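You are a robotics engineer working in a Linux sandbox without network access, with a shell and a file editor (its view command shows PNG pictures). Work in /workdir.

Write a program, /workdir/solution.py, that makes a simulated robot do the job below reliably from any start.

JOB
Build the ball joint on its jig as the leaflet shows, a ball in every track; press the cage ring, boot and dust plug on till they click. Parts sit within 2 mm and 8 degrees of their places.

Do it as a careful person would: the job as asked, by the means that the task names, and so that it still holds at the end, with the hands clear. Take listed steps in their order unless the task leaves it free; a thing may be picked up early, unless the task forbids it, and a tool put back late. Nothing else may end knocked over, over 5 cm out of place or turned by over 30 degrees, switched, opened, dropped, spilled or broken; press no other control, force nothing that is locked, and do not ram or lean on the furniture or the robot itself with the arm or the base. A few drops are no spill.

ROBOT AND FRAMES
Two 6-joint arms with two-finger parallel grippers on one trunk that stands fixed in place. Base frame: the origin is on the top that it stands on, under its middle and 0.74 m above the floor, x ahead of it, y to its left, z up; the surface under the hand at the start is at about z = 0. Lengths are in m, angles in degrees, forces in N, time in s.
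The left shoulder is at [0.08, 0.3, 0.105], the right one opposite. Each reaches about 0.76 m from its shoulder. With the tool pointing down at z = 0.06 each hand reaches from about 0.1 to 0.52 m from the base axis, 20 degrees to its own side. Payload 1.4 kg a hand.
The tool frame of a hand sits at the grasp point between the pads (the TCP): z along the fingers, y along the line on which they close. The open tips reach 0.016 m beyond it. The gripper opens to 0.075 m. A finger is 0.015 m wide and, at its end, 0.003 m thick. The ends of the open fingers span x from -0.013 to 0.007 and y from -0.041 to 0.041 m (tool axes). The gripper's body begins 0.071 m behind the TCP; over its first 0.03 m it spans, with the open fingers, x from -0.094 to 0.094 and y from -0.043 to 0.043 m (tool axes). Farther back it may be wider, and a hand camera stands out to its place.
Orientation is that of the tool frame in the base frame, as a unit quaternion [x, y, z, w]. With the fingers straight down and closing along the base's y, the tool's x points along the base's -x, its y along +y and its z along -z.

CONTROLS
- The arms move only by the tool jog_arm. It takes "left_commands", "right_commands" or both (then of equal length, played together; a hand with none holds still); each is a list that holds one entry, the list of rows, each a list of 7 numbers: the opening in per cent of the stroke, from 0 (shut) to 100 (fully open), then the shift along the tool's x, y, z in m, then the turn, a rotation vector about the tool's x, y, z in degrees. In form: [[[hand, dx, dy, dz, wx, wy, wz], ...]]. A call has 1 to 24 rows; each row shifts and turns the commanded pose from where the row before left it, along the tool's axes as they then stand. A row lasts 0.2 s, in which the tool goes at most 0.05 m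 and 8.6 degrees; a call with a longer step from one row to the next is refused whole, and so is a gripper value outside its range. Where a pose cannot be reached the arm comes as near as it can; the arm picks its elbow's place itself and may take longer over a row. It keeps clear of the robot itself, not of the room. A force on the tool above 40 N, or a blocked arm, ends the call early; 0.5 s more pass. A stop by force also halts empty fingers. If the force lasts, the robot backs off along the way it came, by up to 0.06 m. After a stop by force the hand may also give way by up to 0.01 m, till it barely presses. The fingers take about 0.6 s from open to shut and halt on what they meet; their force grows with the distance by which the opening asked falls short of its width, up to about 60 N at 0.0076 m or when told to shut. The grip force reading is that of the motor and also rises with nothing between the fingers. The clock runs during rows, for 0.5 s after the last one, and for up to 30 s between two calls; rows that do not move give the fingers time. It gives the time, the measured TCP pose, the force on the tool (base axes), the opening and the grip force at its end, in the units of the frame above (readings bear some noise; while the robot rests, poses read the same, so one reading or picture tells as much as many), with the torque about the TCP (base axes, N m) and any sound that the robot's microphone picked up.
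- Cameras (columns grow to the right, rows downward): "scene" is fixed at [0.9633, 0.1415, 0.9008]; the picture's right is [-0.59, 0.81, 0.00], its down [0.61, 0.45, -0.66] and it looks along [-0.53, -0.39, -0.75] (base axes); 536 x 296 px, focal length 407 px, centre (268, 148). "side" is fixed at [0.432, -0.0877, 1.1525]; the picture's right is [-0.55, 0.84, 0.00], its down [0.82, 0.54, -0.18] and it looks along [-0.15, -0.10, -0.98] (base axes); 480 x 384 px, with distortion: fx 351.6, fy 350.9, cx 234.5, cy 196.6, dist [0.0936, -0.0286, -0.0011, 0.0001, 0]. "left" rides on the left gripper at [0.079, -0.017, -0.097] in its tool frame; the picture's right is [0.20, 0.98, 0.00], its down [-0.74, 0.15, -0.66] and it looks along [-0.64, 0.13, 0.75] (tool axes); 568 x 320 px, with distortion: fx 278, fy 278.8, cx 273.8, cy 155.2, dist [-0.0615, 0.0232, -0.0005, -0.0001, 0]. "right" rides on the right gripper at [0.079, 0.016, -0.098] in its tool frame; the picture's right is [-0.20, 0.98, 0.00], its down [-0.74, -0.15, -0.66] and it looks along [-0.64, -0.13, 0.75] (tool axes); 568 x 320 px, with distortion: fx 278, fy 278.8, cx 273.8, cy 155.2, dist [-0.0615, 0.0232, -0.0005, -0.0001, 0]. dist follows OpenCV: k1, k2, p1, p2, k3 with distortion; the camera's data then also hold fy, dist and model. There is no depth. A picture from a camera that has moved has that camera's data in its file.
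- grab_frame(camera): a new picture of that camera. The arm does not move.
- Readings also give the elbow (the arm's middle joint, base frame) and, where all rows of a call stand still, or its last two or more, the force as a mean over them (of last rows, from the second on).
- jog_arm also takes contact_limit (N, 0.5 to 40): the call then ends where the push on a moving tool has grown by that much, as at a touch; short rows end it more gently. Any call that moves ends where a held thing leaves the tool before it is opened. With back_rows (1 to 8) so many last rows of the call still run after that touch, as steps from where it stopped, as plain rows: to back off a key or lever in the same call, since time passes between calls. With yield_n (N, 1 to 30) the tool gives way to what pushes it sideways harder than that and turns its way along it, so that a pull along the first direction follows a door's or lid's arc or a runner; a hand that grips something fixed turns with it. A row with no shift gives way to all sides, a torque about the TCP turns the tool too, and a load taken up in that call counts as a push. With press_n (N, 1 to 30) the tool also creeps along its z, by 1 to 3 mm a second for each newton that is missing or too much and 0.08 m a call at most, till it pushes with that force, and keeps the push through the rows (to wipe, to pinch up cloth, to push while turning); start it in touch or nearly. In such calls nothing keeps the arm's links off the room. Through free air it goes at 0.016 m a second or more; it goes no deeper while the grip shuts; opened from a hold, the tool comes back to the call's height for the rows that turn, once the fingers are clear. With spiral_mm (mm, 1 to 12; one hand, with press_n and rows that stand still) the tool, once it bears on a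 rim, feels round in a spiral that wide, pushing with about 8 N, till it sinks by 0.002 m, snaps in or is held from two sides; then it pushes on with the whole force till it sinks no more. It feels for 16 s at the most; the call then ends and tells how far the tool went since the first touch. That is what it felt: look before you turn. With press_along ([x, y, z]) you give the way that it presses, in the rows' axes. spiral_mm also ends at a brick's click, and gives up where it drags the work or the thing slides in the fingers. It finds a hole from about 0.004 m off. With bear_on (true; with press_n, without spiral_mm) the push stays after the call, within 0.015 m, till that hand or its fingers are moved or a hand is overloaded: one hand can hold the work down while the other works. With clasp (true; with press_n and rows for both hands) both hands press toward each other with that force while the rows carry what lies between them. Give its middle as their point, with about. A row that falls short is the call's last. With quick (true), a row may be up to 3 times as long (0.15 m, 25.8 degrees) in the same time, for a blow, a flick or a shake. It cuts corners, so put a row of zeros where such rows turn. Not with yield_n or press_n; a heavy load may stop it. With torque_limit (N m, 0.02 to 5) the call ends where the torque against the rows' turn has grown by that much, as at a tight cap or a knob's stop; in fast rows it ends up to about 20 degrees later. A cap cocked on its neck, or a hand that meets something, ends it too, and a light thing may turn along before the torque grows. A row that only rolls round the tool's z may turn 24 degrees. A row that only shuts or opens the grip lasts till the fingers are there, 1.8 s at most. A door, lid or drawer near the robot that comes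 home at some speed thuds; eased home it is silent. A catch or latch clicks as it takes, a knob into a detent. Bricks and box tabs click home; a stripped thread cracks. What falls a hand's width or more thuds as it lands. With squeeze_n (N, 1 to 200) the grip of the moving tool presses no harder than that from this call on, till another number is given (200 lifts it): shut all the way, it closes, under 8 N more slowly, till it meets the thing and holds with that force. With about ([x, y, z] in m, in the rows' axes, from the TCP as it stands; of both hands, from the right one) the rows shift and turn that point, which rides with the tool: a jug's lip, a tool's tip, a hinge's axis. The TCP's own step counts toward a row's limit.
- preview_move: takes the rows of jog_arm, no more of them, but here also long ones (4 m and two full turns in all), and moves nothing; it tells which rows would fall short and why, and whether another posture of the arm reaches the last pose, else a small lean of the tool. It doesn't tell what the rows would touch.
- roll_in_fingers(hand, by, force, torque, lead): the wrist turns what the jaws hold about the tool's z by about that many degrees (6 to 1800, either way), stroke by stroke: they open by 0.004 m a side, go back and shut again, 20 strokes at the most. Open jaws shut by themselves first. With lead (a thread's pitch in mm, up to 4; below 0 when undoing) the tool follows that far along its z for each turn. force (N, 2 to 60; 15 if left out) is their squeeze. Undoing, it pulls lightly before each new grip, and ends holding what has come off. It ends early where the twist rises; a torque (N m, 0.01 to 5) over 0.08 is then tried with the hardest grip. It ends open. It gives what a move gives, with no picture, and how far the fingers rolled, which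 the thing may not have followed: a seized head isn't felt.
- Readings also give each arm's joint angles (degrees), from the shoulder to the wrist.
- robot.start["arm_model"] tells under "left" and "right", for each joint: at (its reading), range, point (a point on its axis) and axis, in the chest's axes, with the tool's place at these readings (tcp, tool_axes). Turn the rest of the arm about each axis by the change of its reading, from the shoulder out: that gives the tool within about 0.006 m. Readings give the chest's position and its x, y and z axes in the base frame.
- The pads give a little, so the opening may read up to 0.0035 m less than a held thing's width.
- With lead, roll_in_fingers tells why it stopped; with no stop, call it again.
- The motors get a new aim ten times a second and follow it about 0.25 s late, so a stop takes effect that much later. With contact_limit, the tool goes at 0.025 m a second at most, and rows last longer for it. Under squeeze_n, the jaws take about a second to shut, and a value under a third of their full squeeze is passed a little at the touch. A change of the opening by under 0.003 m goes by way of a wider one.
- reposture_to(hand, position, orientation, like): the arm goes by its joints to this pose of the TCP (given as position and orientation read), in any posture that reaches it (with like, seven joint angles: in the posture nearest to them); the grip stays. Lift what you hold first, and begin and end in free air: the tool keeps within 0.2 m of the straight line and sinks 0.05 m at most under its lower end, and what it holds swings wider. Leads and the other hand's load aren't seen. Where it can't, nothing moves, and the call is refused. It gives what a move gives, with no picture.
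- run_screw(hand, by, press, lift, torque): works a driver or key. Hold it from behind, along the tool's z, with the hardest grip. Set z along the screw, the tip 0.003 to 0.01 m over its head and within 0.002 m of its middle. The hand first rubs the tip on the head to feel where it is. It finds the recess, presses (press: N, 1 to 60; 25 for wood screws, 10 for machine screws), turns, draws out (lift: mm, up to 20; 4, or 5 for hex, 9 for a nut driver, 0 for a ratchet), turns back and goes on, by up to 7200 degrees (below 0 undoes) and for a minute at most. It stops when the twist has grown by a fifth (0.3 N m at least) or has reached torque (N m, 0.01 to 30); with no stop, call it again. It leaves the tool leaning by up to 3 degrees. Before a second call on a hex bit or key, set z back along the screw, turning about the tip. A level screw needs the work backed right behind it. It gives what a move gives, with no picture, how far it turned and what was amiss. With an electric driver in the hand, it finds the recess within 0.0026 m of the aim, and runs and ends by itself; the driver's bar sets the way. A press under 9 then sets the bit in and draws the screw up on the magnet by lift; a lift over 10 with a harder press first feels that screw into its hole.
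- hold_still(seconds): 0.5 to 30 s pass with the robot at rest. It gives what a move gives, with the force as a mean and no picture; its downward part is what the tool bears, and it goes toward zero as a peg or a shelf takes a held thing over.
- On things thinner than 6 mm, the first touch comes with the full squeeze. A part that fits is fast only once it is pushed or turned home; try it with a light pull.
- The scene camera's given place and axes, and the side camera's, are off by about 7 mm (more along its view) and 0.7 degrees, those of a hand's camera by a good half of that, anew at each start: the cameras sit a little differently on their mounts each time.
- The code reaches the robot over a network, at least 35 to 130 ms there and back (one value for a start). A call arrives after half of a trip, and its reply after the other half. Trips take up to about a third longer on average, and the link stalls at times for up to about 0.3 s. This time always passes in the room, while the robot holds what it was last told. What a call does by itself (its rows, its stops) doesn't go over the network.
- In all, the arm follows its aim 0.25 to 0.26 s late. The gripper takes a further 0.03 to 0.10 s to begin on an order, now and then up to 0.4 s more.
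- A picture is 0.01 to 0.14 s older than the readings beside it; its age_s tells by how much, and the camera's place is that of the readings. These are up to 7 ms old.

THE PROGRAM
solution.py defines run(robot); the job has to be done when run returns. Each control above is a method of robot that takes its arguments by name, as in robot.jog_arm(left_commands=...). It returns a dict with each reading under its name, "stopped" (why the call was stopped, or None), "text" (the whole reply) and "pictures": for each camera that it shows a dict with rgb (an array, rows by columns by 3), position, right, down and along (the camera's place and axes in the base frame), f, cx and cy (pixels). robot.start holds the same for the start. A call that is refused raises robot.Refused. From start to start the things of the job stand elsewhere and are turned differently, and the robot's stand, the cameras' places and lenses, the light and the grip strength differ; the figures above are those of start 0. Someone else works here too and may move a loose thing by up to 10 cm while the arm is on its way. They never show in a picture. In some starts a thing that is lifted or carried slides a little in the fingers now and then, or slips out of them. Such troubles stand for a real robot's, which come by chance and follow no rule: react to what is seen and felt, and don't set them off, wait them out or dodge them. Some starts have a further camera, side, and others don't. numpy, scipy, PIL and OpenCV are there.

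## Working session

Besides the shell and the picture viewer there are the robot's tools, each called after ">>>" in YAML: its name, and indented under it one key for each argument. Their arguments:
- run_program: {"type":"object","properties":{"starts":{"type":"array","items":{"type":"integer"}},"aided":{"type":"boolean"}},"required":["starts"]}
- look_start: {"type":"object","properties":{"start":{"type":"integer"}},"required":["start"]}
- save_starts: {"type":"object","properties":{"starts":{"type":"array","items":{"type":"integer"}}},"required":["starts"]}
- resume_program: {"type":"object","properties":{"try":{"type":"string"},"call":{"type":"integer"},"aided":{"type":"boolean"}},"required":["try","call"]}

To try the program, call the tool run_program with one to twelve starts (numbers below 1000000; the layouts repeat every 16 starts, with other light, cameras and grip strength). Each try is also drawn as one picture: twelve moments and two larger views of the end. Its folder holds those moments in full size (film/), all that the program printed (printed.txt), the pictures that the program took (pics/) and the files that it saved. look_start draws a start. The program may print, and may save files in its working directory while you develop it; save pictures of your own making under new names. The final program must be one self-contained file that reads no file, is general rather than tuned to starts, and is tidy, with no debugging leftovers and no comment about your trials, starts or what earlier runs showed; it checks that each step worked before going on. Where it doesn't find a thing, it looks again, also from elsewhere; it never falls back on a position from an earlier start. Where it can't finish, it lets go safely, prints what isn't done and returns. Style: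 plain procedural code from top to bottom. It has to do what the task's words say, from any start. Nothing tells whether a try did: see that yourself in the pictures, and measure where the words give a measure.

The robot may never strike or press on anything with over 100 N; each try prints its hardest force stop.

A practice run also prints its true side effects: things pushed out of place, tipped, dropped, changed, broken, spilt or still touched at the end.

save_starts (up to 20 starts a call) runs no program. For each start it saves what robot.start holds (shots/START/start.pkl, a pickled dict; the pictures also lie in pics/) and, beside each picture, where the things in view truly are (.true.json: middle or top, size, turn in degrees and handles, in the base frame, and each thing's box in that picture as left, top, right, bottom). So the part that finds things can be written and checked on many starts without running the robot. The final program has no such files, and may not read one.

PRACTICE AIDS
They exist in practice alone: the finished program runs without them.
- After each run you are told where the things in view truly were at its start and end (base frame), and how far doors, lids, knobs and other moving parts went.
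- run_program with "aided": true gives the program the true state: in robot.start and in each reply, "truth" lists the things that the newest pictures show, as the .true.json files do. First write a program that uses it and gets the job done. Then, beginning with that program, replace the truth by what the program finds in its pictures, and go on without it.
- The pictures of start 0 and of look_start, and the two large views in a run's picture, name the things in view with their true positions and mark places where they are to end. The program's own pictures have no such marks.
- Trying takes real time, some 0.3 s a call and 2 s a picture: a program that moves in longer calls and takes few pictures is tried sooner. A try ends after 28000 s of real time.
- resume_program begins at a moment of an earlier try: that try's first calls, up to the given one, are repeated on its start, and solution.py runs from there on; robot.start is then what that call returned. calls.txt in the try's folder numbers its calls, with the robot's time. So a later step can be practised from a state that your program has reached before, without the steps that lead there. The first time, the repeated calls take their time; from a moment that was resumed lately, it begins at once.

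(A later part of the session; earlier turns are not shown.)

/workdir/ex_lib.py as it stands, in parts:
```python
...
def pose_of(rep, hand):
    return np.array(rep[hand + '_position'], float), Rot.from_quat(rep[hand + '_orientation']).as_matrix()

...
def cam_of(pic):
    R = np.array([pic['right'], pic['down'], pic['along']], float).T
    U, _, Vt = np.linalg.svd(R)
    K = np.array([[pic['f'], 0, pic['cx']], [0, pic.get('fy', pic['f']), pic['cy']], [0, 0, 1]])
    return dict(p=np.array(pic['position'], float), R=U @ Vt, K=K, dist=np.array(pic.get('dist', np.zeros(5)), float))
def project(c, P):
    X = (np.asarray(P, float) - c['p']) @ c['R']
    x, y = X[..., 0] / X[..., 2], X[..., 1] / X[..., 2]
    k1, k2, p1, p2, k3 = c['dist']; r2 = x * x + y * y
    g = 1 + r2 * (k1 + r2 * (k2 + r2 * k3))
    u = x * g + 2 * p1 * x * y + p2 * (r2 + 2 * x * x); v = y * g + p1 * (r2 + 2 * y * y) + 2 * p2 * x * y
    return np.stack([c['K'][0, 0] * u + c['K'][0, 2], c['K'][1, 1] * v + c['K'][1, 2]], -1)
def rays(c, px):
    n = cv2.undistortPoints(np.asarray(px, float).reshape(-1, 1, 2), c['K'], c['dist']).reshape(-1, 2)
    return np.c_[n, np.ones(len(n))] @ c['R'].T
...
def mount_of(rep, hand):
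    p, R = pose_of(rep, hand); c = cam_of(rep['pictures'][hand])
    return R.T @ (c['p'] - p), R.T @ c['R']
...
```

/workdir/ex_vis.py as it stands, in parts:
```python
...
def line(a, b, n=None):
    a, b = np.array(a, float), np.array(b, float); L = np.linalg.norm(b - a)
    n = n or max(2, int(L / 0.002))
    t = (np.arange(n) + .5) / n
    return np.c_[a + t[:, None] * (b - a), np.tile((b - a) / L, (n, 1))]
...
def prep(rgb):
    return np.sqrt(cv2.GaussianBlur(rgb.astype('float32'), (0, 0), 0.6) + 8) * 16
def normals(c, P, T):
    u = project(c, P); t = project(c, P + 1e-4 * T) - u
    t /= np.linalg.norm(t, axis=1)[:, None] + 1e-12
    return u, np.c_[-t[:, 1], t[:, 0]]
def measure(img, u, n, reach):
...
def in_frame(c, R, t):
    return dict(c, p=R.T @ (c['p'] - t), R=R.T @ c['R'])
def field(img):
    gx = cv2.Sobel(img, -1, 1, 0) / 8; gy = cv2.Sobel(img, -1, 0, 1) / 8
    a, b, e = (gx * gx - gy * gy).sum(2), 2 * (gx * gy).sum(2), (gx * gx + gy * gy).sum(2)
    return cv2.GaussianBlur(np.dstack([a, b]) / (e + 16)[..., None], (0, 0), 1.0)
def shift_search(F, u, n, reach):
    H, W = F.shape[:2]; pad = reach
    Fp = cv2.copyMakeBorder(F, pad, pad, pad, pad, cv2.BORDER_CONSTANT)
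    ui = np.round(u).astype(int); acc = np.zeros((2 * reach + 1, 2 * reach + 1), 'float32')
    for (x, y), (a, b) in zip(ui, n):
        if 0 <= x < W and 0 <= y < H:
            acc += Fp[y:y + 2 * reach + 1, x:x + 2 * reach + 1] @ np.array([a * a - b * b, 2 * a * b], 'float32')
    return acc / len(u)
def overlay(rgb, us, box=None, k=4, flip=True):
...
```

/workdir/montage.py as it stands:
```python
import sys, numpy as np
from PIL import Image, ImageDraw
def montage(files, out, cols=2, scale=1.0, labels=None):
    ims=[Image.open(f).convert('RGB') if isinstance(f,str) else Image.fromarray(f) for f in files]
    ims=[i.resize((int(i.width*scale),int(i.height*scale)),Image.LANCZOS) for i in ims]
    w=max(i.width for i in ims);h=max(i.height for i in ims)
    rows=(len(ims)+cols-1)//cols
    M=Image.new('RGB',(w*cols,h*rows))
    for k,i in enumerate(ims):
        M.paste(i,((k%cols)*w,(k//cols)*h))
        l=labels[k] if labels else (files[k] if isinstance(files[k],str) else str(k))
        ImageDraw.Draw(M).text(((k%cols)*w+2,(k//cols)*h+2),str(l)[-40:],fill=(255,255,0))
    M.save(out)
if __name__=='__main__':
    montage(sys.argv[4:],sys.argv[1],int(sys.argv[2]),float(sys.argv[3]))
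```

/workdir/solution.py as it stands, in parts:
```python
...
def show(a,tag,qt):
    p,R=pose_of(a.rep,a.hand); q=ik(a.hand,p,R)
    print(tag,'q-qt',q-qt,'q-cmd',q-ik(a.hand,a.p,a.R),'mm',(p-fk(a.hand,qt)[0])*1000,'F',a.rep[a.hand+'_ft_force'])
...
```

>>> run_program:
  starts: [7]

```text
start 7: the program ran to its end; ended at 110 s after 84 calls; force stops 0; side effects: none; picture: runs/006_start7/film.png
truly, at the start (base frame, m): outer race middle [0.258, 0.452, 0.013], turned -5.0 degrees; ball cage middle [0.38, 0.516, 0.009], turned -9.0 degrees; inner race middle [0.404, 0.344, 0.017], turned 54.0 degrees; steel ball middle [0.449, 0.264, 0.008], turned -4.0 degrees; steel ball middle [0.418, 0.208, 0.008], turned 44.0 degrees; steel ball middle [0.138, 0.19, 0.008], turned -116.0 degrees; steel ball middle [0.191, 0.128, 0.008], turned -89.0 degrees; steel ball middle [0.257, 0.369, 0.008], turned 18.0 degrees; steel ball middle [0.146, -0.018, 0.008], turned 13.0 degrees; cage ring middle [0.13, 0.103, 0.006], turned 173.0 degrees; rubber boot middle [0.411, 0.018, 0.035], turned 155.0 degrees; dust plug middle [0.165, 0.242, 0.015], turned -37.0 degrees; stepped jaw middle [0.383, -0.119, 0.012], turned -87.0 degrees; stepped jaw middle [0.327, -0.119, 0.012], turned -96.0 degrees; leaflet middle [0.617, -0.4, 0.133], turned -90.0 degrees; leaflet middle [0.596, 0.145, 0.133], turned -93.0 degrees
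truly, at the end (base frame, m): outer race middle [0.258, 0.452, 0.013], turned -5.0 degrees; ball cage middle [0.38, 0.516, 0.009], turned -9.0 degrees; inner race middle [0.404, 0.344, 0.017], turned 54.0 degrees; steel ball middle [0.418, 0.208, 0.008], turned 44.0 degrees; steel ball middle [0.138, 0.19, 0.008], turned -116.0 degrees; steel ball middle [0.191, 0.128, 0.008], turned -89.0 degrees; steel ball middle [0.257, 0.369, 0.008], turned 18.0 degrees; steel ball middle [0.146, -0.018, 0.008], turned 13.0 degrees; cage ring middle [0.13, 0.103, 0.006], turned 173.0 degrees; rubber boot middle [0.411, 0.018, 0.035], turned 155.0 degrees; dust plug middle [0.165, 0.242, 0.015], turned -37.0 degrees; ball holder middle [0.263, 0.035, 0.005], turned -90.0 degrees; setting ring middle [0.266, -0.57, 0.013], turned 180.0 degrees; stepped jaw middle [0.267, -0.119, 0.012], turned -86.0 degrees; probe cradle middle [0.353, -0.552, 0.018], turned -95.0 degrees; stepped jaw middle [0.327, -0.119, 0.012], turned -96.0 degrees
 -1.8]
 dither q-qt [-0.08  0.01  0.3  -0.26  0.1   0.05] q-cmd [-0.08  0.01  0.3  -0.26  0.1   0.05] mm [-0.2  0.7 -1.4] F [-0.4, -0.4, -1.1]
arrive q-qt [ 0.15 -0.67  0.79 -0.78  0.14  0.24] q-cmd [ 0.15 -0.67  0.79 -0.78  0.14  0.24] mm [ 0.  -0.7  0.6] F [-6.6, -1.7, -2.7]
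 corr q-qt [ 0.14 -0.11  0.14 -0.21  0.18  0.23] q-cmd [ 0.29 -0.78  0.93 -0.98  0.32  0.48] mm [ 0.3 -0.5  0.1] F [-10.4, -2.2, -3.2]
 corr q-qt [-0.02  0.02 -0.09 -0.08  0.07 -0.29] q-cmd [ 0.27 -0.76  0.84 -1.06  0.39  0.18] mm [0.8 0.6 0.2] F [-3.4, -0.5, -0.8]
 corr q-qt [-0.15 -0.04 -0.02 -0.16 -0.08 -0.17] q-cmd [ 0.12 -0.8   0.82 -1.21  0.32  0.01] mm [0.7 0.9 0.2] F [-3.5, -1.1, -0.9]
 corr q-qt [-0.02  0.02 -0.08  0.17  0.04 -0.15] q-cmd [ 0.1  -0.78  0.74 -1.05  0.35 -0.13] mm [-0.3  0.3  0.3] F [-3.0, -1.8, -1.1]
 from+ q-qt [0.11 1.24 0.46 0.5  0.27 0.09] q-cmd [0.11 1.24 0.46 0.5  0.27 0.09] mm [-5.1 -0.3 -8.6] F [5.7, -1.1, -0.5]
 dither q-qt [-0.16  0.16  0.11 -0.02 -0.03 -0.18] q-cmd [-0.16  0.16  0.11 -0.02 -0.03 -0.18] mm [-0.6  1.  -1.4] F [-3.9, -0.4, -1.2]
 from+ q-qt [0.15 0.87 0.75 0.41 0.45 0.14] q-cmd [0.15 0.87 0.75 0.41 0.45 0.14] mm [-5.8 -0.1 -7.4] F [7.3, -0.7, -0.3]
 dither q-qt [-0.05 -0.27  0.45 -0.36 -0.18 -0.07] q-cmd [-0.05 -0.27  0.45 -0.36 -0.18 -0.07] mm [-0.4 -0.2 -0.4] F [0.4, 0.6, 0.7]
arrive q-qt [-0.28  0.56 -0.05  0.63 -0.54 -0.45] q-cmd [-0.28  0.56 -0.05  0.63 -0.54 -0.45] mm [-1.2  2.5 -1.9] F [2.0, -3.6, 1.3]
 corr q-qt [-0.05  0.15 -0.04 -0.02 -0.06  0.21] q-cmd [-0.33  0.71 -0.08  0.62 -0.6  -0.24] mm [ 0.  -0.2 -0.6] F [2.5, -2.5, 0.5]
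 corr q-qt [ 0.02  0.02 -0.06 -0.05  0.06  0.18] q-cmd [-0.31  0.73 -0.15  0.56 -0.54 -0.06] mm [ 0.2 -0.5  0.1] F [4.3, -7.2, 1.3]
 corr q-qt [ 0.12 -0.21  0.33 -0.26  0.22  0.02] q-cmd [-0.19  0.52  0.18  0.3  -0.32 -0.04] mm [-0.2  0.4 -0.4] F [0.5, -0.8, -0.9]
 corr q-qt [ 0.04 -0.32  0.43 -0.47  0.08  0.14] q-cmd [-0.15  0.2   0.61 -0.16 -0.24  0.09] mm [-0.1  0.  -0.4] F [1.4, -2.1, -1.1]
 from+ q-qt [0.33 0.89 0.67 0.7  0.64 0.5 ] q-cmd [0.33 0.89 0.67 0.7  0.64 0.5 ] mm [-3.5  6.  -5.8] F [-0.7, -0.5, -2.9]
 dither q-qt [ 0.06 -0.35  0.51 -0.16  0.    0.16] q-cmd [ 0.06 -0.35  0.51 -0.16  0.    0.16] mm [-1.2  1.3 -0.3] F [-0.6, 1.8, -0.2]
 from+ q-qt [0.36 0.77 0.62 0.56 0.57 0.22] q-cmd [0.36 0.77 0.62 0.56 0.57 0.22] mm [-3.2  5.1 -5.2] F [-3.3, 2.3, -3.3]
 dither q-qt [-0.04 -0.21  0.58 -0.53 -0.04 -0.04] q-cmd [-0.04 -0.21  0.58 -0.53 -0.04 -0.04] mm [-0.2  0.6 -1.5] F [-0.8, 2.3, -1.0]
```

```bash
cd /workdir; cat runs/006_start7/printed.txt | cut -c1-170
```

```text
arr q-qt [-0.24  0.44 -0.11  0.44 -0.42 -0.36] q-cmd [-0.24  0.44 -0.11  0.44 -0.42 -0.36] mm [-1.4  0.2 -0.9] F [1.4, 0.3, -0.3]
hold q-qt [-0.24  0.43 -0.13  0.46 -0.42 -0.36] q-cmd [-0.24  0.43 -0.13  0.46 -0.42 -0.36] mm [-1.4  0.2 -0.8] F [2.6, 0.6, -0.1]
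sweeps
k1 q-qt [-0.08  0.42  0.16  0.54 -0.34 -0.31] q-cmd [-0.33  0.17 -0.09  0.29 -0.59 -0.56] mm [-3.2 -0.1 -1.7] F [3.6, 1.0, 2.6]
k2 q-qt [ 0.15  0.39  0.24  0.5  -0.23 -0.19] q-cmd [-0.35 -0.11 -0.26  0.   -0.73 -0.69] mm [-3.5 -0.8 -1.9] F [1.5, 1.7, 1.0]
k3 q-qt [0.44 0.46 0.55 0.62 0.16 0.67] q-cmd [-0.31 -0.29 -0.2  -0.13 -0.59 -0.08] mm [-5.6 -1.3 -3.2] F [0.8, -0.4, 2.3]
k4 q-qt [0.55 0.49 0.61 0.55 0.27 0.67] q-cmd [-0.45 -0.51 -0.39 -0.45 -0.73 -0.33] mm [-5.6 -1.4 -3.6] F [2.6, 1.3, 1.9]
k5 q-qt [0.64 0.71 0.86 0.67 0.43 0.76] q-cmd [-0.61 -0.54 -0.39 -0.58 -0.82 -0.49] mm [-7.4 -1.2 -5.2] F [0.1, 0.6, 1.9]
k6 q-qt [1.23 1.11 1.15 0.86 0.87 1.26] q-cmd [-0.27 -0.39 -0.35 -0.64 -0.63 -0.24] mm [-9.9 -2.4 -7.5] F [-0.1, 0.2, 1.3]
k7 q-qt [1.37 1.23 1.54 1.08 1.12 1.41] q-cmd [-0.38 -0.52 -0.21 -0.67 -0.63 -0.34] mm [-12.8  -2.   -9. ] F [-2.6, 0.0, -0.8]
k8 q-qt [1.64 1.43 1.69 1.23 1.38 1.57] q-cmd [-0.36 -0.57 -0.31 -0.77 -0.62 -0.43] mm [-14.3  -2.2 -10.1] F [0.9, 1.1, 1.5]
k7 q-qt [1.58 1.46 1.64 1.24 1.27 1.52] q-cmd [-0.17 -0.29 -0.11 -0.51 -0.48 -0.23] mm [-14.1  -2.3 -10. ] F [-0.3, 0.5, -0.1]
k6 q-qt [1.58 1.5  1.59 1.24 1.27 1.51] q-cmd [ 0.08 -0.    0.09 -0.26 -0.23  0.01] mm [-13.9  -2.3 -10. ] F [-1.6, 1.0, -0.7]
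k5 q-qt [1.3  1.38 1.62 1.2  1.19 1.34] q-cmd [ 0.05  0.13  0.37 -0.05 -0.06  0.09] mm [-13.7  -1.3  -9.7] F [-3.3, 0.1, -2.7]
k4 q-qt [1.19 1.46 1.48 1.13 1.1  1.23] q-cmd [0.19 0.46 0.48 0.13 0.1  0.23] mm [-12.7  -1.2  -9.6] F [-2.6, -1.3, -1.9]
k3 q-qt [1.1  1.26 1.52 0.95 1.15 1.25] q-cmd [0.35 0.51 0.77 0.2  0.4  0.5 ] mm [-12.   -0.8  -9.2] F [1.6, -1.6, -2.4]
k2 q-qt [0.82 1.17 1.27 0.79 0.99 1.07] q-cmd [0.32 0.67 0.77 0.29 0.49 0.57] mm [-10.   -0.2  -8.2] F [0.9, -0.5, -2.3]
k1 q-qt [0.34 1.06 0.65 0.77 0.52 0.69] q-cmd [0.09 0.81 0.4  0.52 0.27 0.44] mm [-6.7  0.3 -5.7] F [-1.4, 0.2, -0.9]
k0 q-qt [0.28 0.71 0.59 0.49 0.49 0.29] q-cmd [0.28 0.71 0.59 0.49 0.49 0.29] mm [-5.1  0.6 -4.4] F [-2.5, -0.7, -2.8]
k-1 q-qt [0.06 0.56 0.21 0.39 0.11 0.18] q-cmd [0.31 0.81 0.46 0.64 0.36 0.43] mm [-2.8  0.2 -2.6] F [-0.5, -0.8, -2.8]
k-2 q-qt [-0.1   0.28  0.01  0.06  0.08  0.13] q-cmd [0.4  0.78 0.51 0.56 0.58 0.63] mm [-0.3  0.6 -1.1] F [-3.2, -1.0, -3.2]
k-3 q-qt [-0.49  0.06 -0.42 -0.13 -0.3  -0.48] q-cmd [0.26 0.81 0.33 0.62 0.45 0.27] mm [2.7 1.3 1.2] F [4.7, -0.6, -0.1]
k-4 q-qt [-0.75 -0.22 -0.47 -0.4  -0.47 -0.51] q-cmd [0.25 0.78 0.53 0.6  0.53 0.49] mm [4.2 1.8 2.3] F [-3.2, 0.3, -2.5]
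k-5 q-qt [-0.93 -0.67 -0.56 -0.78 -0.62 -0.57] q-cmd [0.32 0.58 0.69 0.47 0.63 0.68] mm [6.4 2.  4.2] F [-0.9, -1.4, -2.7]
k-6 q-qt [-1.28 -1.06 -0.74 -1.05 -1.03 -1.26] q-cmd [0.22 0.44 0.76 0.45 0.47 0.24] mm [8.5 2.7 6.3] F [2.3, -0.7, -0.5]
k-7 q-qt [-1.56 -1.08 -1.2  -1.04 -1.35 -1.52] q-cmd [0.19 0.67 0.55 0.71 0.4  0.23] mm [10.7  3.   8.2] F [-3.1, 0.0, -3.4]
k-8 q-qt [-1.66 -1.18 -1.67 -1.29 -1.41 -1.61] q-cmd [0.34 0.82 0.33 0.71 0.59 0.39] mm [14.   3.1 10.3] F [0.0, -1.6, -1.7]
arrive q-qt [-0.38 -0.52 -0.15  0.38 -0.5  -0.47] q-cmd [-0.38 -0.52 -0.15  0.38 -0.5  -0.47] mm [-0.5  0.7  3.2] F [1.0, 1.6, 1.8]
 corr q-qt [-0.11 -0.04 -0.07  0.25 -0.22  0.05] q-cmd [-0.49 -0.56 -0.23  0.63 -0.71 -0.43] mm [-0.6 -0.   0.7] F [-3.7, 2.2, 0.0]
 corr q-qt [ 0.2  -0.04  0.19 -0.28  0.22  0.32] q-cmd [-0.3  -0.6  -0.04  0.35 -0.49 -0.1 ] mm [ 0.2 -0.5 -0.8] F [3.1, -1.6, 2.3]
 corr q-qt [ 0.17  0.15  0.22 -0.25  0.2   0.44] q-cmd [-0.13 -0.45  0.18  0.1  -0.3   0.33] mm [-0.1 -0.4 -1.7] F [-1.9, 0.3, -0.2]
 corr q-qt [ 0.14  0.06  0.25 -0.29  0.26  0.05] q-cmd [ 0.01 -0.39  0.44 -0.2  -0.04  0.38] mm [-0.1  0.1 -1.5] F [-0.8, 0.4, -0.5]
 from+ q-qt [ 0.02  0.67  0.61  0.6   0.48 -0.06] q-cmd [ 0.02  0.67  0.61  0.6   0.48 -0.06] mm [-5.4  2.9 -4.9] F [-4.3, -1.4, -3.6]
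 dither q-qt [-0.03 -0.14  0.34 -0.2   0.    0.09] q-cmd [-0.03 -0.14  0.34 -0.2   0.    0.09] mm [-0.7  0.3 -0.8] F [-0.4, 0.2, -0.1]
 from+ q-qt [0.12 0.48 0.64 0.35 0.46 0.03] q-cmd [0.12 0.48 0.64 0.35 0.46 0.03] mm [-4.6  2.1 -4.4] F [3.3, -1.0, -1.8]
 dither q-qt [-0.08  0.01  0.3  -0.26  0.1   0.05] q-cmd [-0.08  0.01  0.3  -0.26  0.1   0.05] mm [-0.2  0.7 -1.4] F [-0.4, -0.4, -1.1]
arrive q-qt [ 0.15 -0.67  0.79 -0.78  0.14  0.24] q-cmd [ 0.15 -0.67  0.79 -0.78  0.14  0.24] mm [ 0.  -0.7  0.6] F [-6.6, -1.7, -2.7]
 corr q-qt [ 0.14 -0.11  0.14 -0.21  0.18  0.23] q-cmd [ 0.29 -0.78  0.93 -0.98  0.32  0.48] mm [ 0.3 -0.5  0.1] F [-10.4, -2.2, -3.2]
 corr q-qt [-0.02  0.02 -0.09 -0.08  0.07 -0.29] q-cmd [ 0.27 -0.76  0.84 -1.06  0.39  0.18] mm [0.8 0.6 0.2] F [-3.4, -0.5, -0.8]
 corr q-qt [-0.15 -0.04 -0.02 -0.16 -0.08 -0.17] q-cmd [ 0.12 -0.8   0.82 -1.21  0.32  0.01] mm [0.7 0.9 0.2] F [-3.5, -1.1, -0.9]
 corr q-qt [-0.02  0.02 -0.08  0.17  0.04 -0.15] q-cmd [ 0.1  -0.78  0.74 -1.05  0.35 -0.13] mm [-0.3  0.3  0.3] F [-3.0, -1.8, -1.1]
 from+ q-qt [0.11 1.24 0.46 0.5  0.27 0.09] q-cmd [0.11 1.24 0.46 0.5  0.27 0.09] mm [-5.1 -0.3 -8.6] F [5.7, -1.1, -0.5]
 dither q-qt [-0.16  0.16  0.11 -0.02 -0.03 -0.18] q-cmd [-0.16  0.16  0.11 -0.02 -0.03 -0.18] mm [-0.6  1.  -1.4] F [-3.9, -0.4, -1.2]
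 from+ q-qt [0.15 0.87 0.75 0.41 0.45 0.14] q-cmd [0.15 0.87 0.75 0.41 0.45 0.14] mm [-5.8 -0.1 -7.4] F [7.3, -0.7, -0.3]
 dither q-qt [-0.05 -0.27  0.45 -0.36 -0.18 -0.07] q-cmd [-0.05 -0.27  0.45 -0.36 -0.18 -0.07] mm [-0.4 -0.2 -0.4] F [0.4, 0.6, 0.7]
arrive q-qt [-0.28  0.56 -0.05  0.63 -0.54 -0.45] q-cmd [-0.28  0.56 -0.05  0.63 -0.54 -0.45] mm [-1.2  2.5 -1.9] F [2.0, -3.6, 1.3]
 corr q-qt [-0.05  0.15 -0.04 -0.02 -0.06  0.21] q-cmd [-0.33  0.71 -0.08  0.62 -0.6  -0.24] mm [ 0.  -0.2 -0.6] F [2.5, -2.5, 0.5]
 corr q-qt [ 0.02  0.02 -0.06 -0.05  0.06  0.18] q-cmd [-0.31  0.73 -0.15  0.56 -0.54 -0.06] mm [ 0.2 -0.5  0.1] F [4.3, -7.2, 1.3]
 corr q-qt [ 0.12 -0.21  0.33 -0.26  0.22  0.02] q-cmd [-0.19  0.52  0.18  0.3  -0.32 -0.04] mm [-0.2  0.4 -0.4] F [0.5, -0.8, -0.9]
 corr q-qt [ 0.04 -0.32  0.43 -0.47  0.08  0.14] q-cmd [-0.15  0.2   0.61 -0.16 -0.24  0.09] mm [-0.1  0.  -0.4] F [1.4, -2.1, -1.1]
 from+ q-qt [0.33 0.89 0.67 0.7  0.64 0.5 ] q-cmd [0.33 0.89 0.67 0.7  0.64 0.5 ] mm [-3.5  6.  -5.8] F [-0.7, -0.5, -2.9]
 dither q-qt [ 0.06 -0.35  0.51 -0.16  0.    0.16] q-cmd [ 0.06 -0.35  0.51 -0.16  0.    0.16] mm [-1.2  1.3 -0.3] F [-0.6, 1.8, -0.2]
 from+ q-qt [0.36 0.77 0.62 0.56 0.57 0.22] q-cmd [0.36 0.77 0.62 0.56 0.57 0.22] mm [-3.2  5.1 -5.2] F [-3.3, 2.3, -3.3]
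 dither q-qt [-0.04 -0.21  0.58 -0.53 -0.04 -0.04] q-cmd [-0.04 -0.21  0.58 -0.53 -0.04 -0.04] mm [-0.2  0.6 -1.5] F [-0.8, 2.3, -1.0]
```

```bash
cd /workdir
python3 - <<'E'
import pickle,numpy as np,cv2
from montage import montage
L=pickle.load(open('runs/006_start7/log.pkl','rb'))
print([(l['hand'],l['rep'][l['hand']+'_opening'],l['rep'][l['hand']+'_finger_force']) for l in L])
ims=[(255*(l['pic']['rgb'][70:,20:550]/255.)**0.55).astype('uint8') for l in L]
montage([ims[i] for i in (0,5,2,7,4,9)],'tmp/m1.png',2,1.5)
E
```

```text
[('right', 0.0749, 0.1), ('right', 0.0531, 0.0), ('right', 0.0301, 0.1), ('right', 0.015, 0.0), ('right', 0.0, 40.5), ('left', 0.0749, 0.0), ('left', 0.0531, 0.0), ('left', 0.0301, 0.0), ('left', 0.015, 0.0), ('left', 0.0, 40.7)]
```

View /workdir/tmp/m1.png

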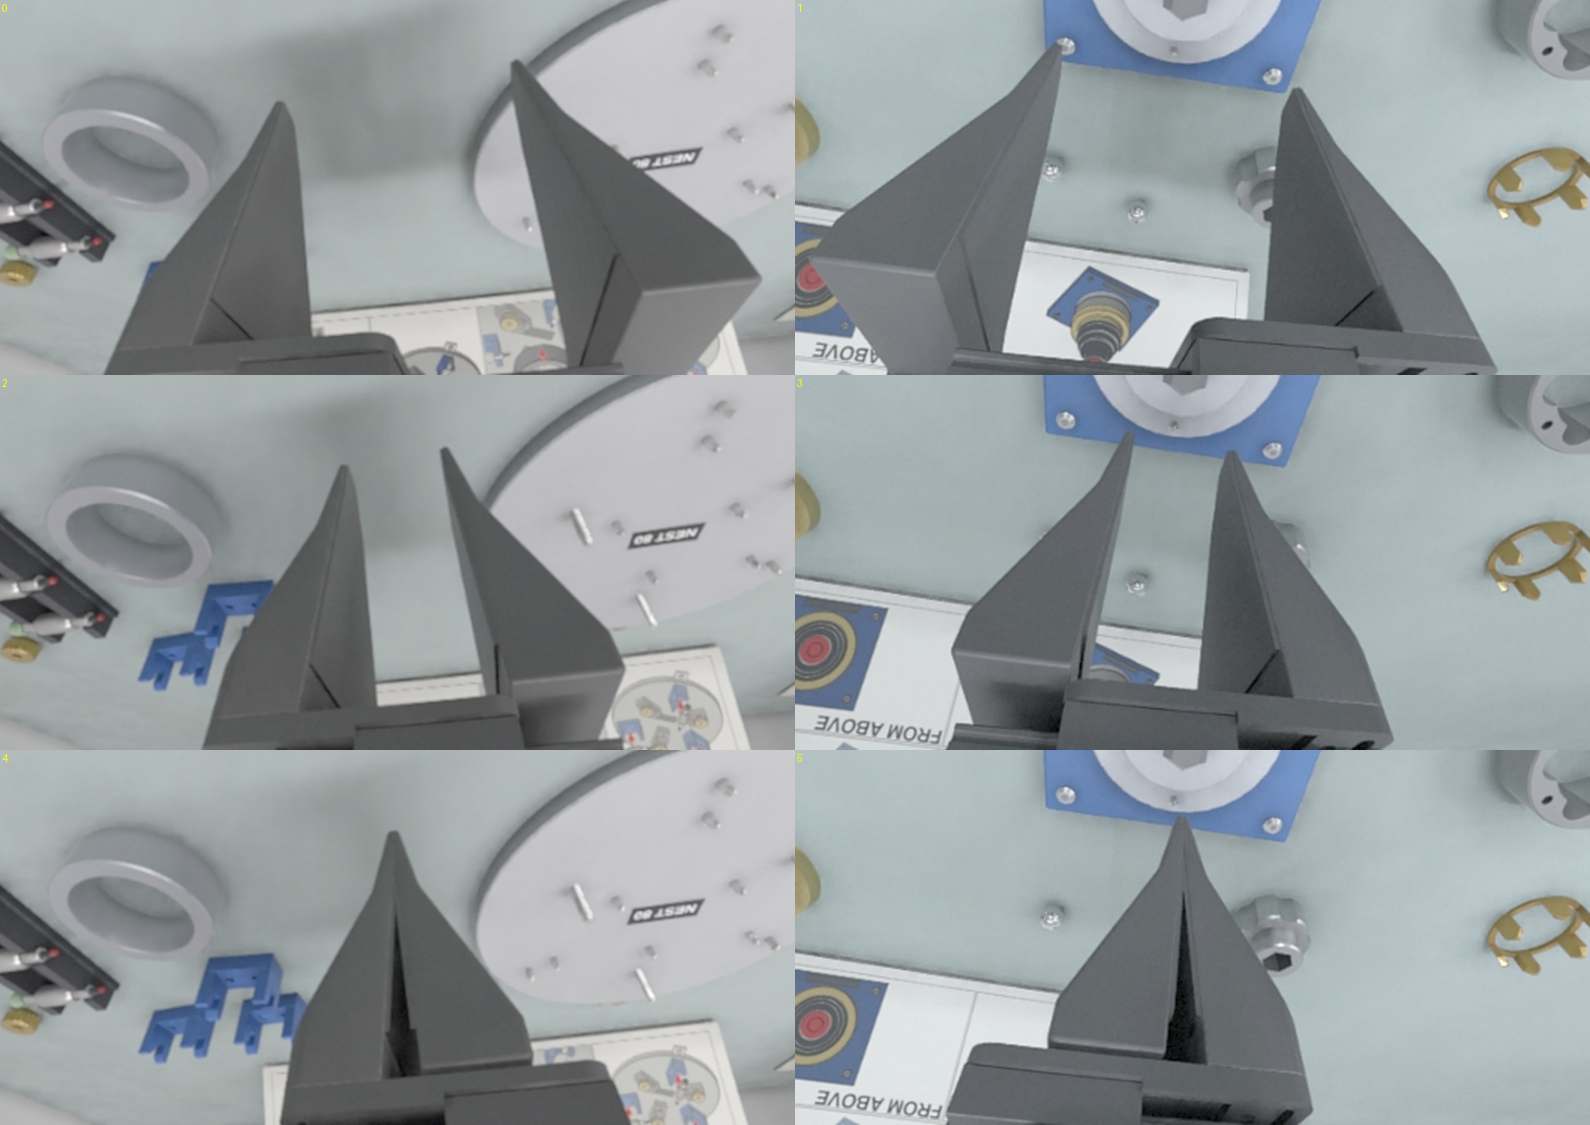

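```bash
cd /workdir; cat > fit_fing0.py <<'E'
from fit_jig2 import *
L=pickle.load(open('runs/006_start7/log.pkl','rb'))
l=L[5]; c=cam_of(l['pic']); p,R=pose_of(l['rep'],'left'); c=in_frame(c,R,p)
c['p']=np.array([0.0788-0.0022,-0.0165+0.0007,-0.0976]); c['R']=c['R']@Rot.from_rotvec([-.33,-.15,-.1],degrees=True).as_matrix()
def tri(a,b,sg,ob=0.0301,oy=375):
    A=np.array([(a[0]-795+.5)/1.5-.5+20,(a[1]+.5)/1.5-.5+70]);B=np.array([(b[0]-795+.5)/1.5-.5+20,(b[1]-oy+.5)/1.5-.5+70])
    M=np.zeros((3,3));v=np.zeros(3)
    for px,o in ((A,0.0749),(B,ob)):
        d=rays(c,px)[0];d/=np.linalg.norm(d);Q=np.eye(3)-np.outer(d,d);M+=Q;v+=Q@(c['p']-[0,sg*o/2,0])
    X=np.linalg.solve(M,v);return X*1000*[1,sg,1]
for n,a,b in [('tip',(1058,44),(1130,433)),('knee',(1020,95),(1101,480)),('oc',(830,228),(972,608)),('toc',(812,258),(953,650)),('tic',(937,275),(1072,665)),('slot',(963,237),(1087,637))]: print('A',n,tri(a,b,-1))
for n,a,b in [('tip',(1297,88),(1231,450)),('tipfar',(1283,110),(1219,475)),('knee',(1335,145),(1257,505)),('oc',(1447,272),(1357,635)),('slot',(1377,289),(1277,650)),('farbase',(1265,315),(1199,683)),('base',(1484,342),(1380,708)),('nearbase',(1402,331),(1294,697))]: print('B',n,tri(a,b,1))
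ims=[(255*(L[i]['pic']['rgb'][y:y+70,x:x+80]/255.)**0.6).astype('uint8') for i,x,y in ((5,150,90),(5,315,120),(9,235,100),(0,165,125))]
montage(ims,'tmp/m1.png',4,5)
E
python3 fit_fing0.py
```

```text
A tip [ 5.42  1.05 14.55]
A knee [ 0.58  7.   -5.63]
A oc [ 11.29  22.53 -58.49]
A toc [  6.59  24.62 -62.72]
A tic [  6.65   4.69 -63.03]
A slot [  7.25   2.92 -56.75]
B tip [ 6.88  0.93 12.  ]
B tipfar [-2.84 -0.28 11.65]
B knee [  9.64   4.3  -16.53]
B oc [  6.55  23.05 -50.51]
B slot [  5.21   4.39 -55.35]
B farbase [-50.2    2.66 -36.65]
B base [  8.22  21.38 -66.56]
B nearbase [  5.99   5.76 -64.66]
```

View /workdir/tmp/m1.png

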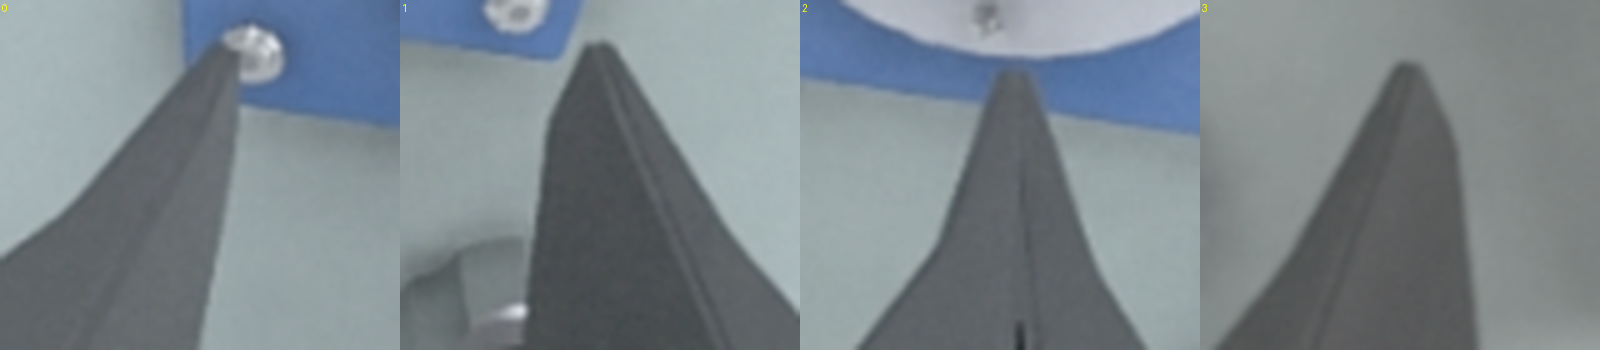

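```bash
cd /workdir; cat > fit_fing.py <<'E'
from fit_jig2 import *
F0=dict(zt=15,xn=6.3,xf=-3,xf1=-48,t0=1.6,u0=0,zk=-10,tkA=5.5,tkB=5.0,t2A=17,t2B=17,u1=1,u1n=1)
def fingers(d,opening,s):
    g=type('o',(),{k:v/1000 for k,v in d.items()}); E=[]
    for sg,tk,t2 in ((-s,g.tkA,g.t2A),(s,g.tkB,g.t2B)):
        V=lambda x,u,z:(x,sg*(opening/2+u),z)
        E+=[line(V(g.xn,g.t0,g.zt),V(g.xn,tk,g.zk),14),line(V(g.xn,tk,g.zk),V(g.xn,t2,-0.04),20),line(V(g.xn,g.u0,g.zt),V(g.xn,g.t0,g.zt),3)]
        if opening>0.02 and (sg==s or opening>0.05):
            E+=[line(V(g.xn,g.u0,g.zt),V(g.xf,g.u0,g.zt),6),line(V(g.xf,g.u0,g.zt),V(g.xf1,g.u1,-0.033),30)]
    return np.vstack(E)
if __name__=='__main__':
    groups=[]
    L=pickle.load(open('runs/006_start7/log.pkl','rb'))
    for hand in ('left','right'):
        groups.append((hand,[(l['pic'],l['rep']) for l in L if l['hand']==hand]))
    for i in range(16):
        s=pickle.load(open(f'shots/{i}/start.pkl','rb'))
        for hand in ('left','right'): groups.append((hand,[(s['pictures'][hand],s)]))
    RM={h:Rot.from_matrix([mount_of(dict(g[0][1],pictures={h:g[0][0]}),h)[1] for hh,g in groups if hh==h]).mean() for h in SIDE}
    PM={h:np.mean([mount_of(dict(g[0][1],pictures={h:g[0][0]}),h)[0] for hh,g in groups if hh==h],0) for h in SIDE}
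    print({h:(RM[h].as_rotvec(degrees=True),PM[h]*1000) for h in SIDE})
    C0=[dict(cam_of(g[0][0]),p=PM[h],R=RM[h].as_matrix()) for h,g in groups]
    X=np.zeros((len(groups),6)); D=dict(F0); keys=[k for k in D if k not in('u1n',)]
    tip=np.array([0,0,0.])
    def cam(i,x): return dict(C0[i],p=C0[i]['p']+x[:3]/1000,R=Rot.from_rotvec(x[3:],degrees=True).as_matrix()@C0[i]['R'])
    imgs=[[prep(p['rgb']) for p,_ in g] for h,g in groups]
    for i,(h,g) in enumerate(groups):
        Fd=field(imgs[i][0]);E=fingers(D,0.075,SIDE[h]);best=(-1,)
        for dz in (-6,-3,0,3,6):
            c=dict(C0[i],p=C0[i]['p']+C0[i]['R'][:,2]*dz/1000);u,n=normals(c,E[:,:3],E[:,3:]);S=shift_search(Fd,u,n,25);y,x=np.unravel_index(S.argmax(),S.shape)
            if S.max()>best[0]: best=(S.max(),C0[i]['R']@np.array([-(x-25)/278*115,-(y-25)/278*115,dz]))
        X[i,:3]=best[1]
    for it,reach in enumerate((6,6,4,4,3,3,2,2,2,1.5,1.5)):
        J=[];r=[];W=[];show=[]
        for i,(h,g) in enumerate(groups):
            c=cam(i,X[i])
            for (pic,rep),img in zip(g,imgs[i]):
                o=rep[h+'_opening'];E=fingers(D,o,SIDE[h]);u,n=normals(c,E[:,:3],E[:,3:]);off,st=measure(img,u,n,reach)
                Ji=np.zeros((len(u),len(keys)+X.size))
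                for k,key in enumerate(keys): Ji[:,k]=((project(c,fingers(dict(D,**{key:D[key]+.01}),o,SIDE[h])[:,:3])-u)*n).sum(1)/.01
                for k in range(6): Ji[:,len(keys)+6*i+k]=((project(cam(i,X[i]+np.eye(6)[k]*.01),E[:,:3])-u)*n).sum(1)/.01
                J.append(Ji);r.append(off);W.append(st**2/(st**2+36));show.append((pic['rgb'],u))
        J=np.vstack(J);r=np.hstack(r);W=np.hstack(W);x=np.zeros(J.shape[1])
        pri=np.r_[np.full(len(keys),0.01),np.tile([1/9]*3+[1/.09]*3,len(X))]*0.5; x0=np.r_[np.zeros(len(keys)),X.ravel()]
        for _ in range(5):
            w=W/(1+((r-J@x)/(reach/4))**2); x=np.linalg.solve(J.T@(w[:,None]*J)+np.diag(pri),J.T@(w*r)-pri*x0)
        for k,key in enumerate(keys): D[key]+=x[k]
        X+=x[len(keys):].reshape(-1,6)
    print(np.median(abs(r-J@x)),{k:round(float(v),2) for k,v in D.items()}); print(X[:2],X[16:18]); print(X[2::2].mean(0),X[3::2].mean(0),X[2:].std(0))
    montage([overlay(show[i][0],[show[i][1]],k=2.2,flip=False) for i in (0,5,2,4,12,15)],'tmp/m1.png',2)
E
python3 fit_fing.py
```

```text
{'left': (array([-34.35, -27.97,  74.69]), array([ 78.56, -16.32, -97.38])), 'right': (array([-29.52, -36.22,  96.81]), array([ 78.65,  16.21, -98.46]))}
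0.10307258886754722 {'zt': 15.82, 'xn': 5.93, 'xf': -7.28, 'xf1': -49.02, 't0': 2.62, 'u0': -0.08, 'zk': -10.83, 'tkA': 7.44, 'tkB': 7.42, 't2A': 19.64, 't2B': 19.65, 'u1': 2.03, 'u1n': 1.0}
[[-2.88  0.09  1.78  0.17 -0.18 -0.25]
 [ 3.43 -3.96  3.43  0.05 -0.11  0.22]] [[-3.01  0.08  1.88  0.17 -0.14 -0.26]
 [ 3.28 -4.24  3.42 -0.03 -0.05  0.15]]
[ 0.1   0.62 -0.59  0.01  0.03 -0.02] [-0.13 -0.81  0.26  0.02  0.01 -0.06] [3.12 2.69 3.54 0.2  0.22 0.17]
```

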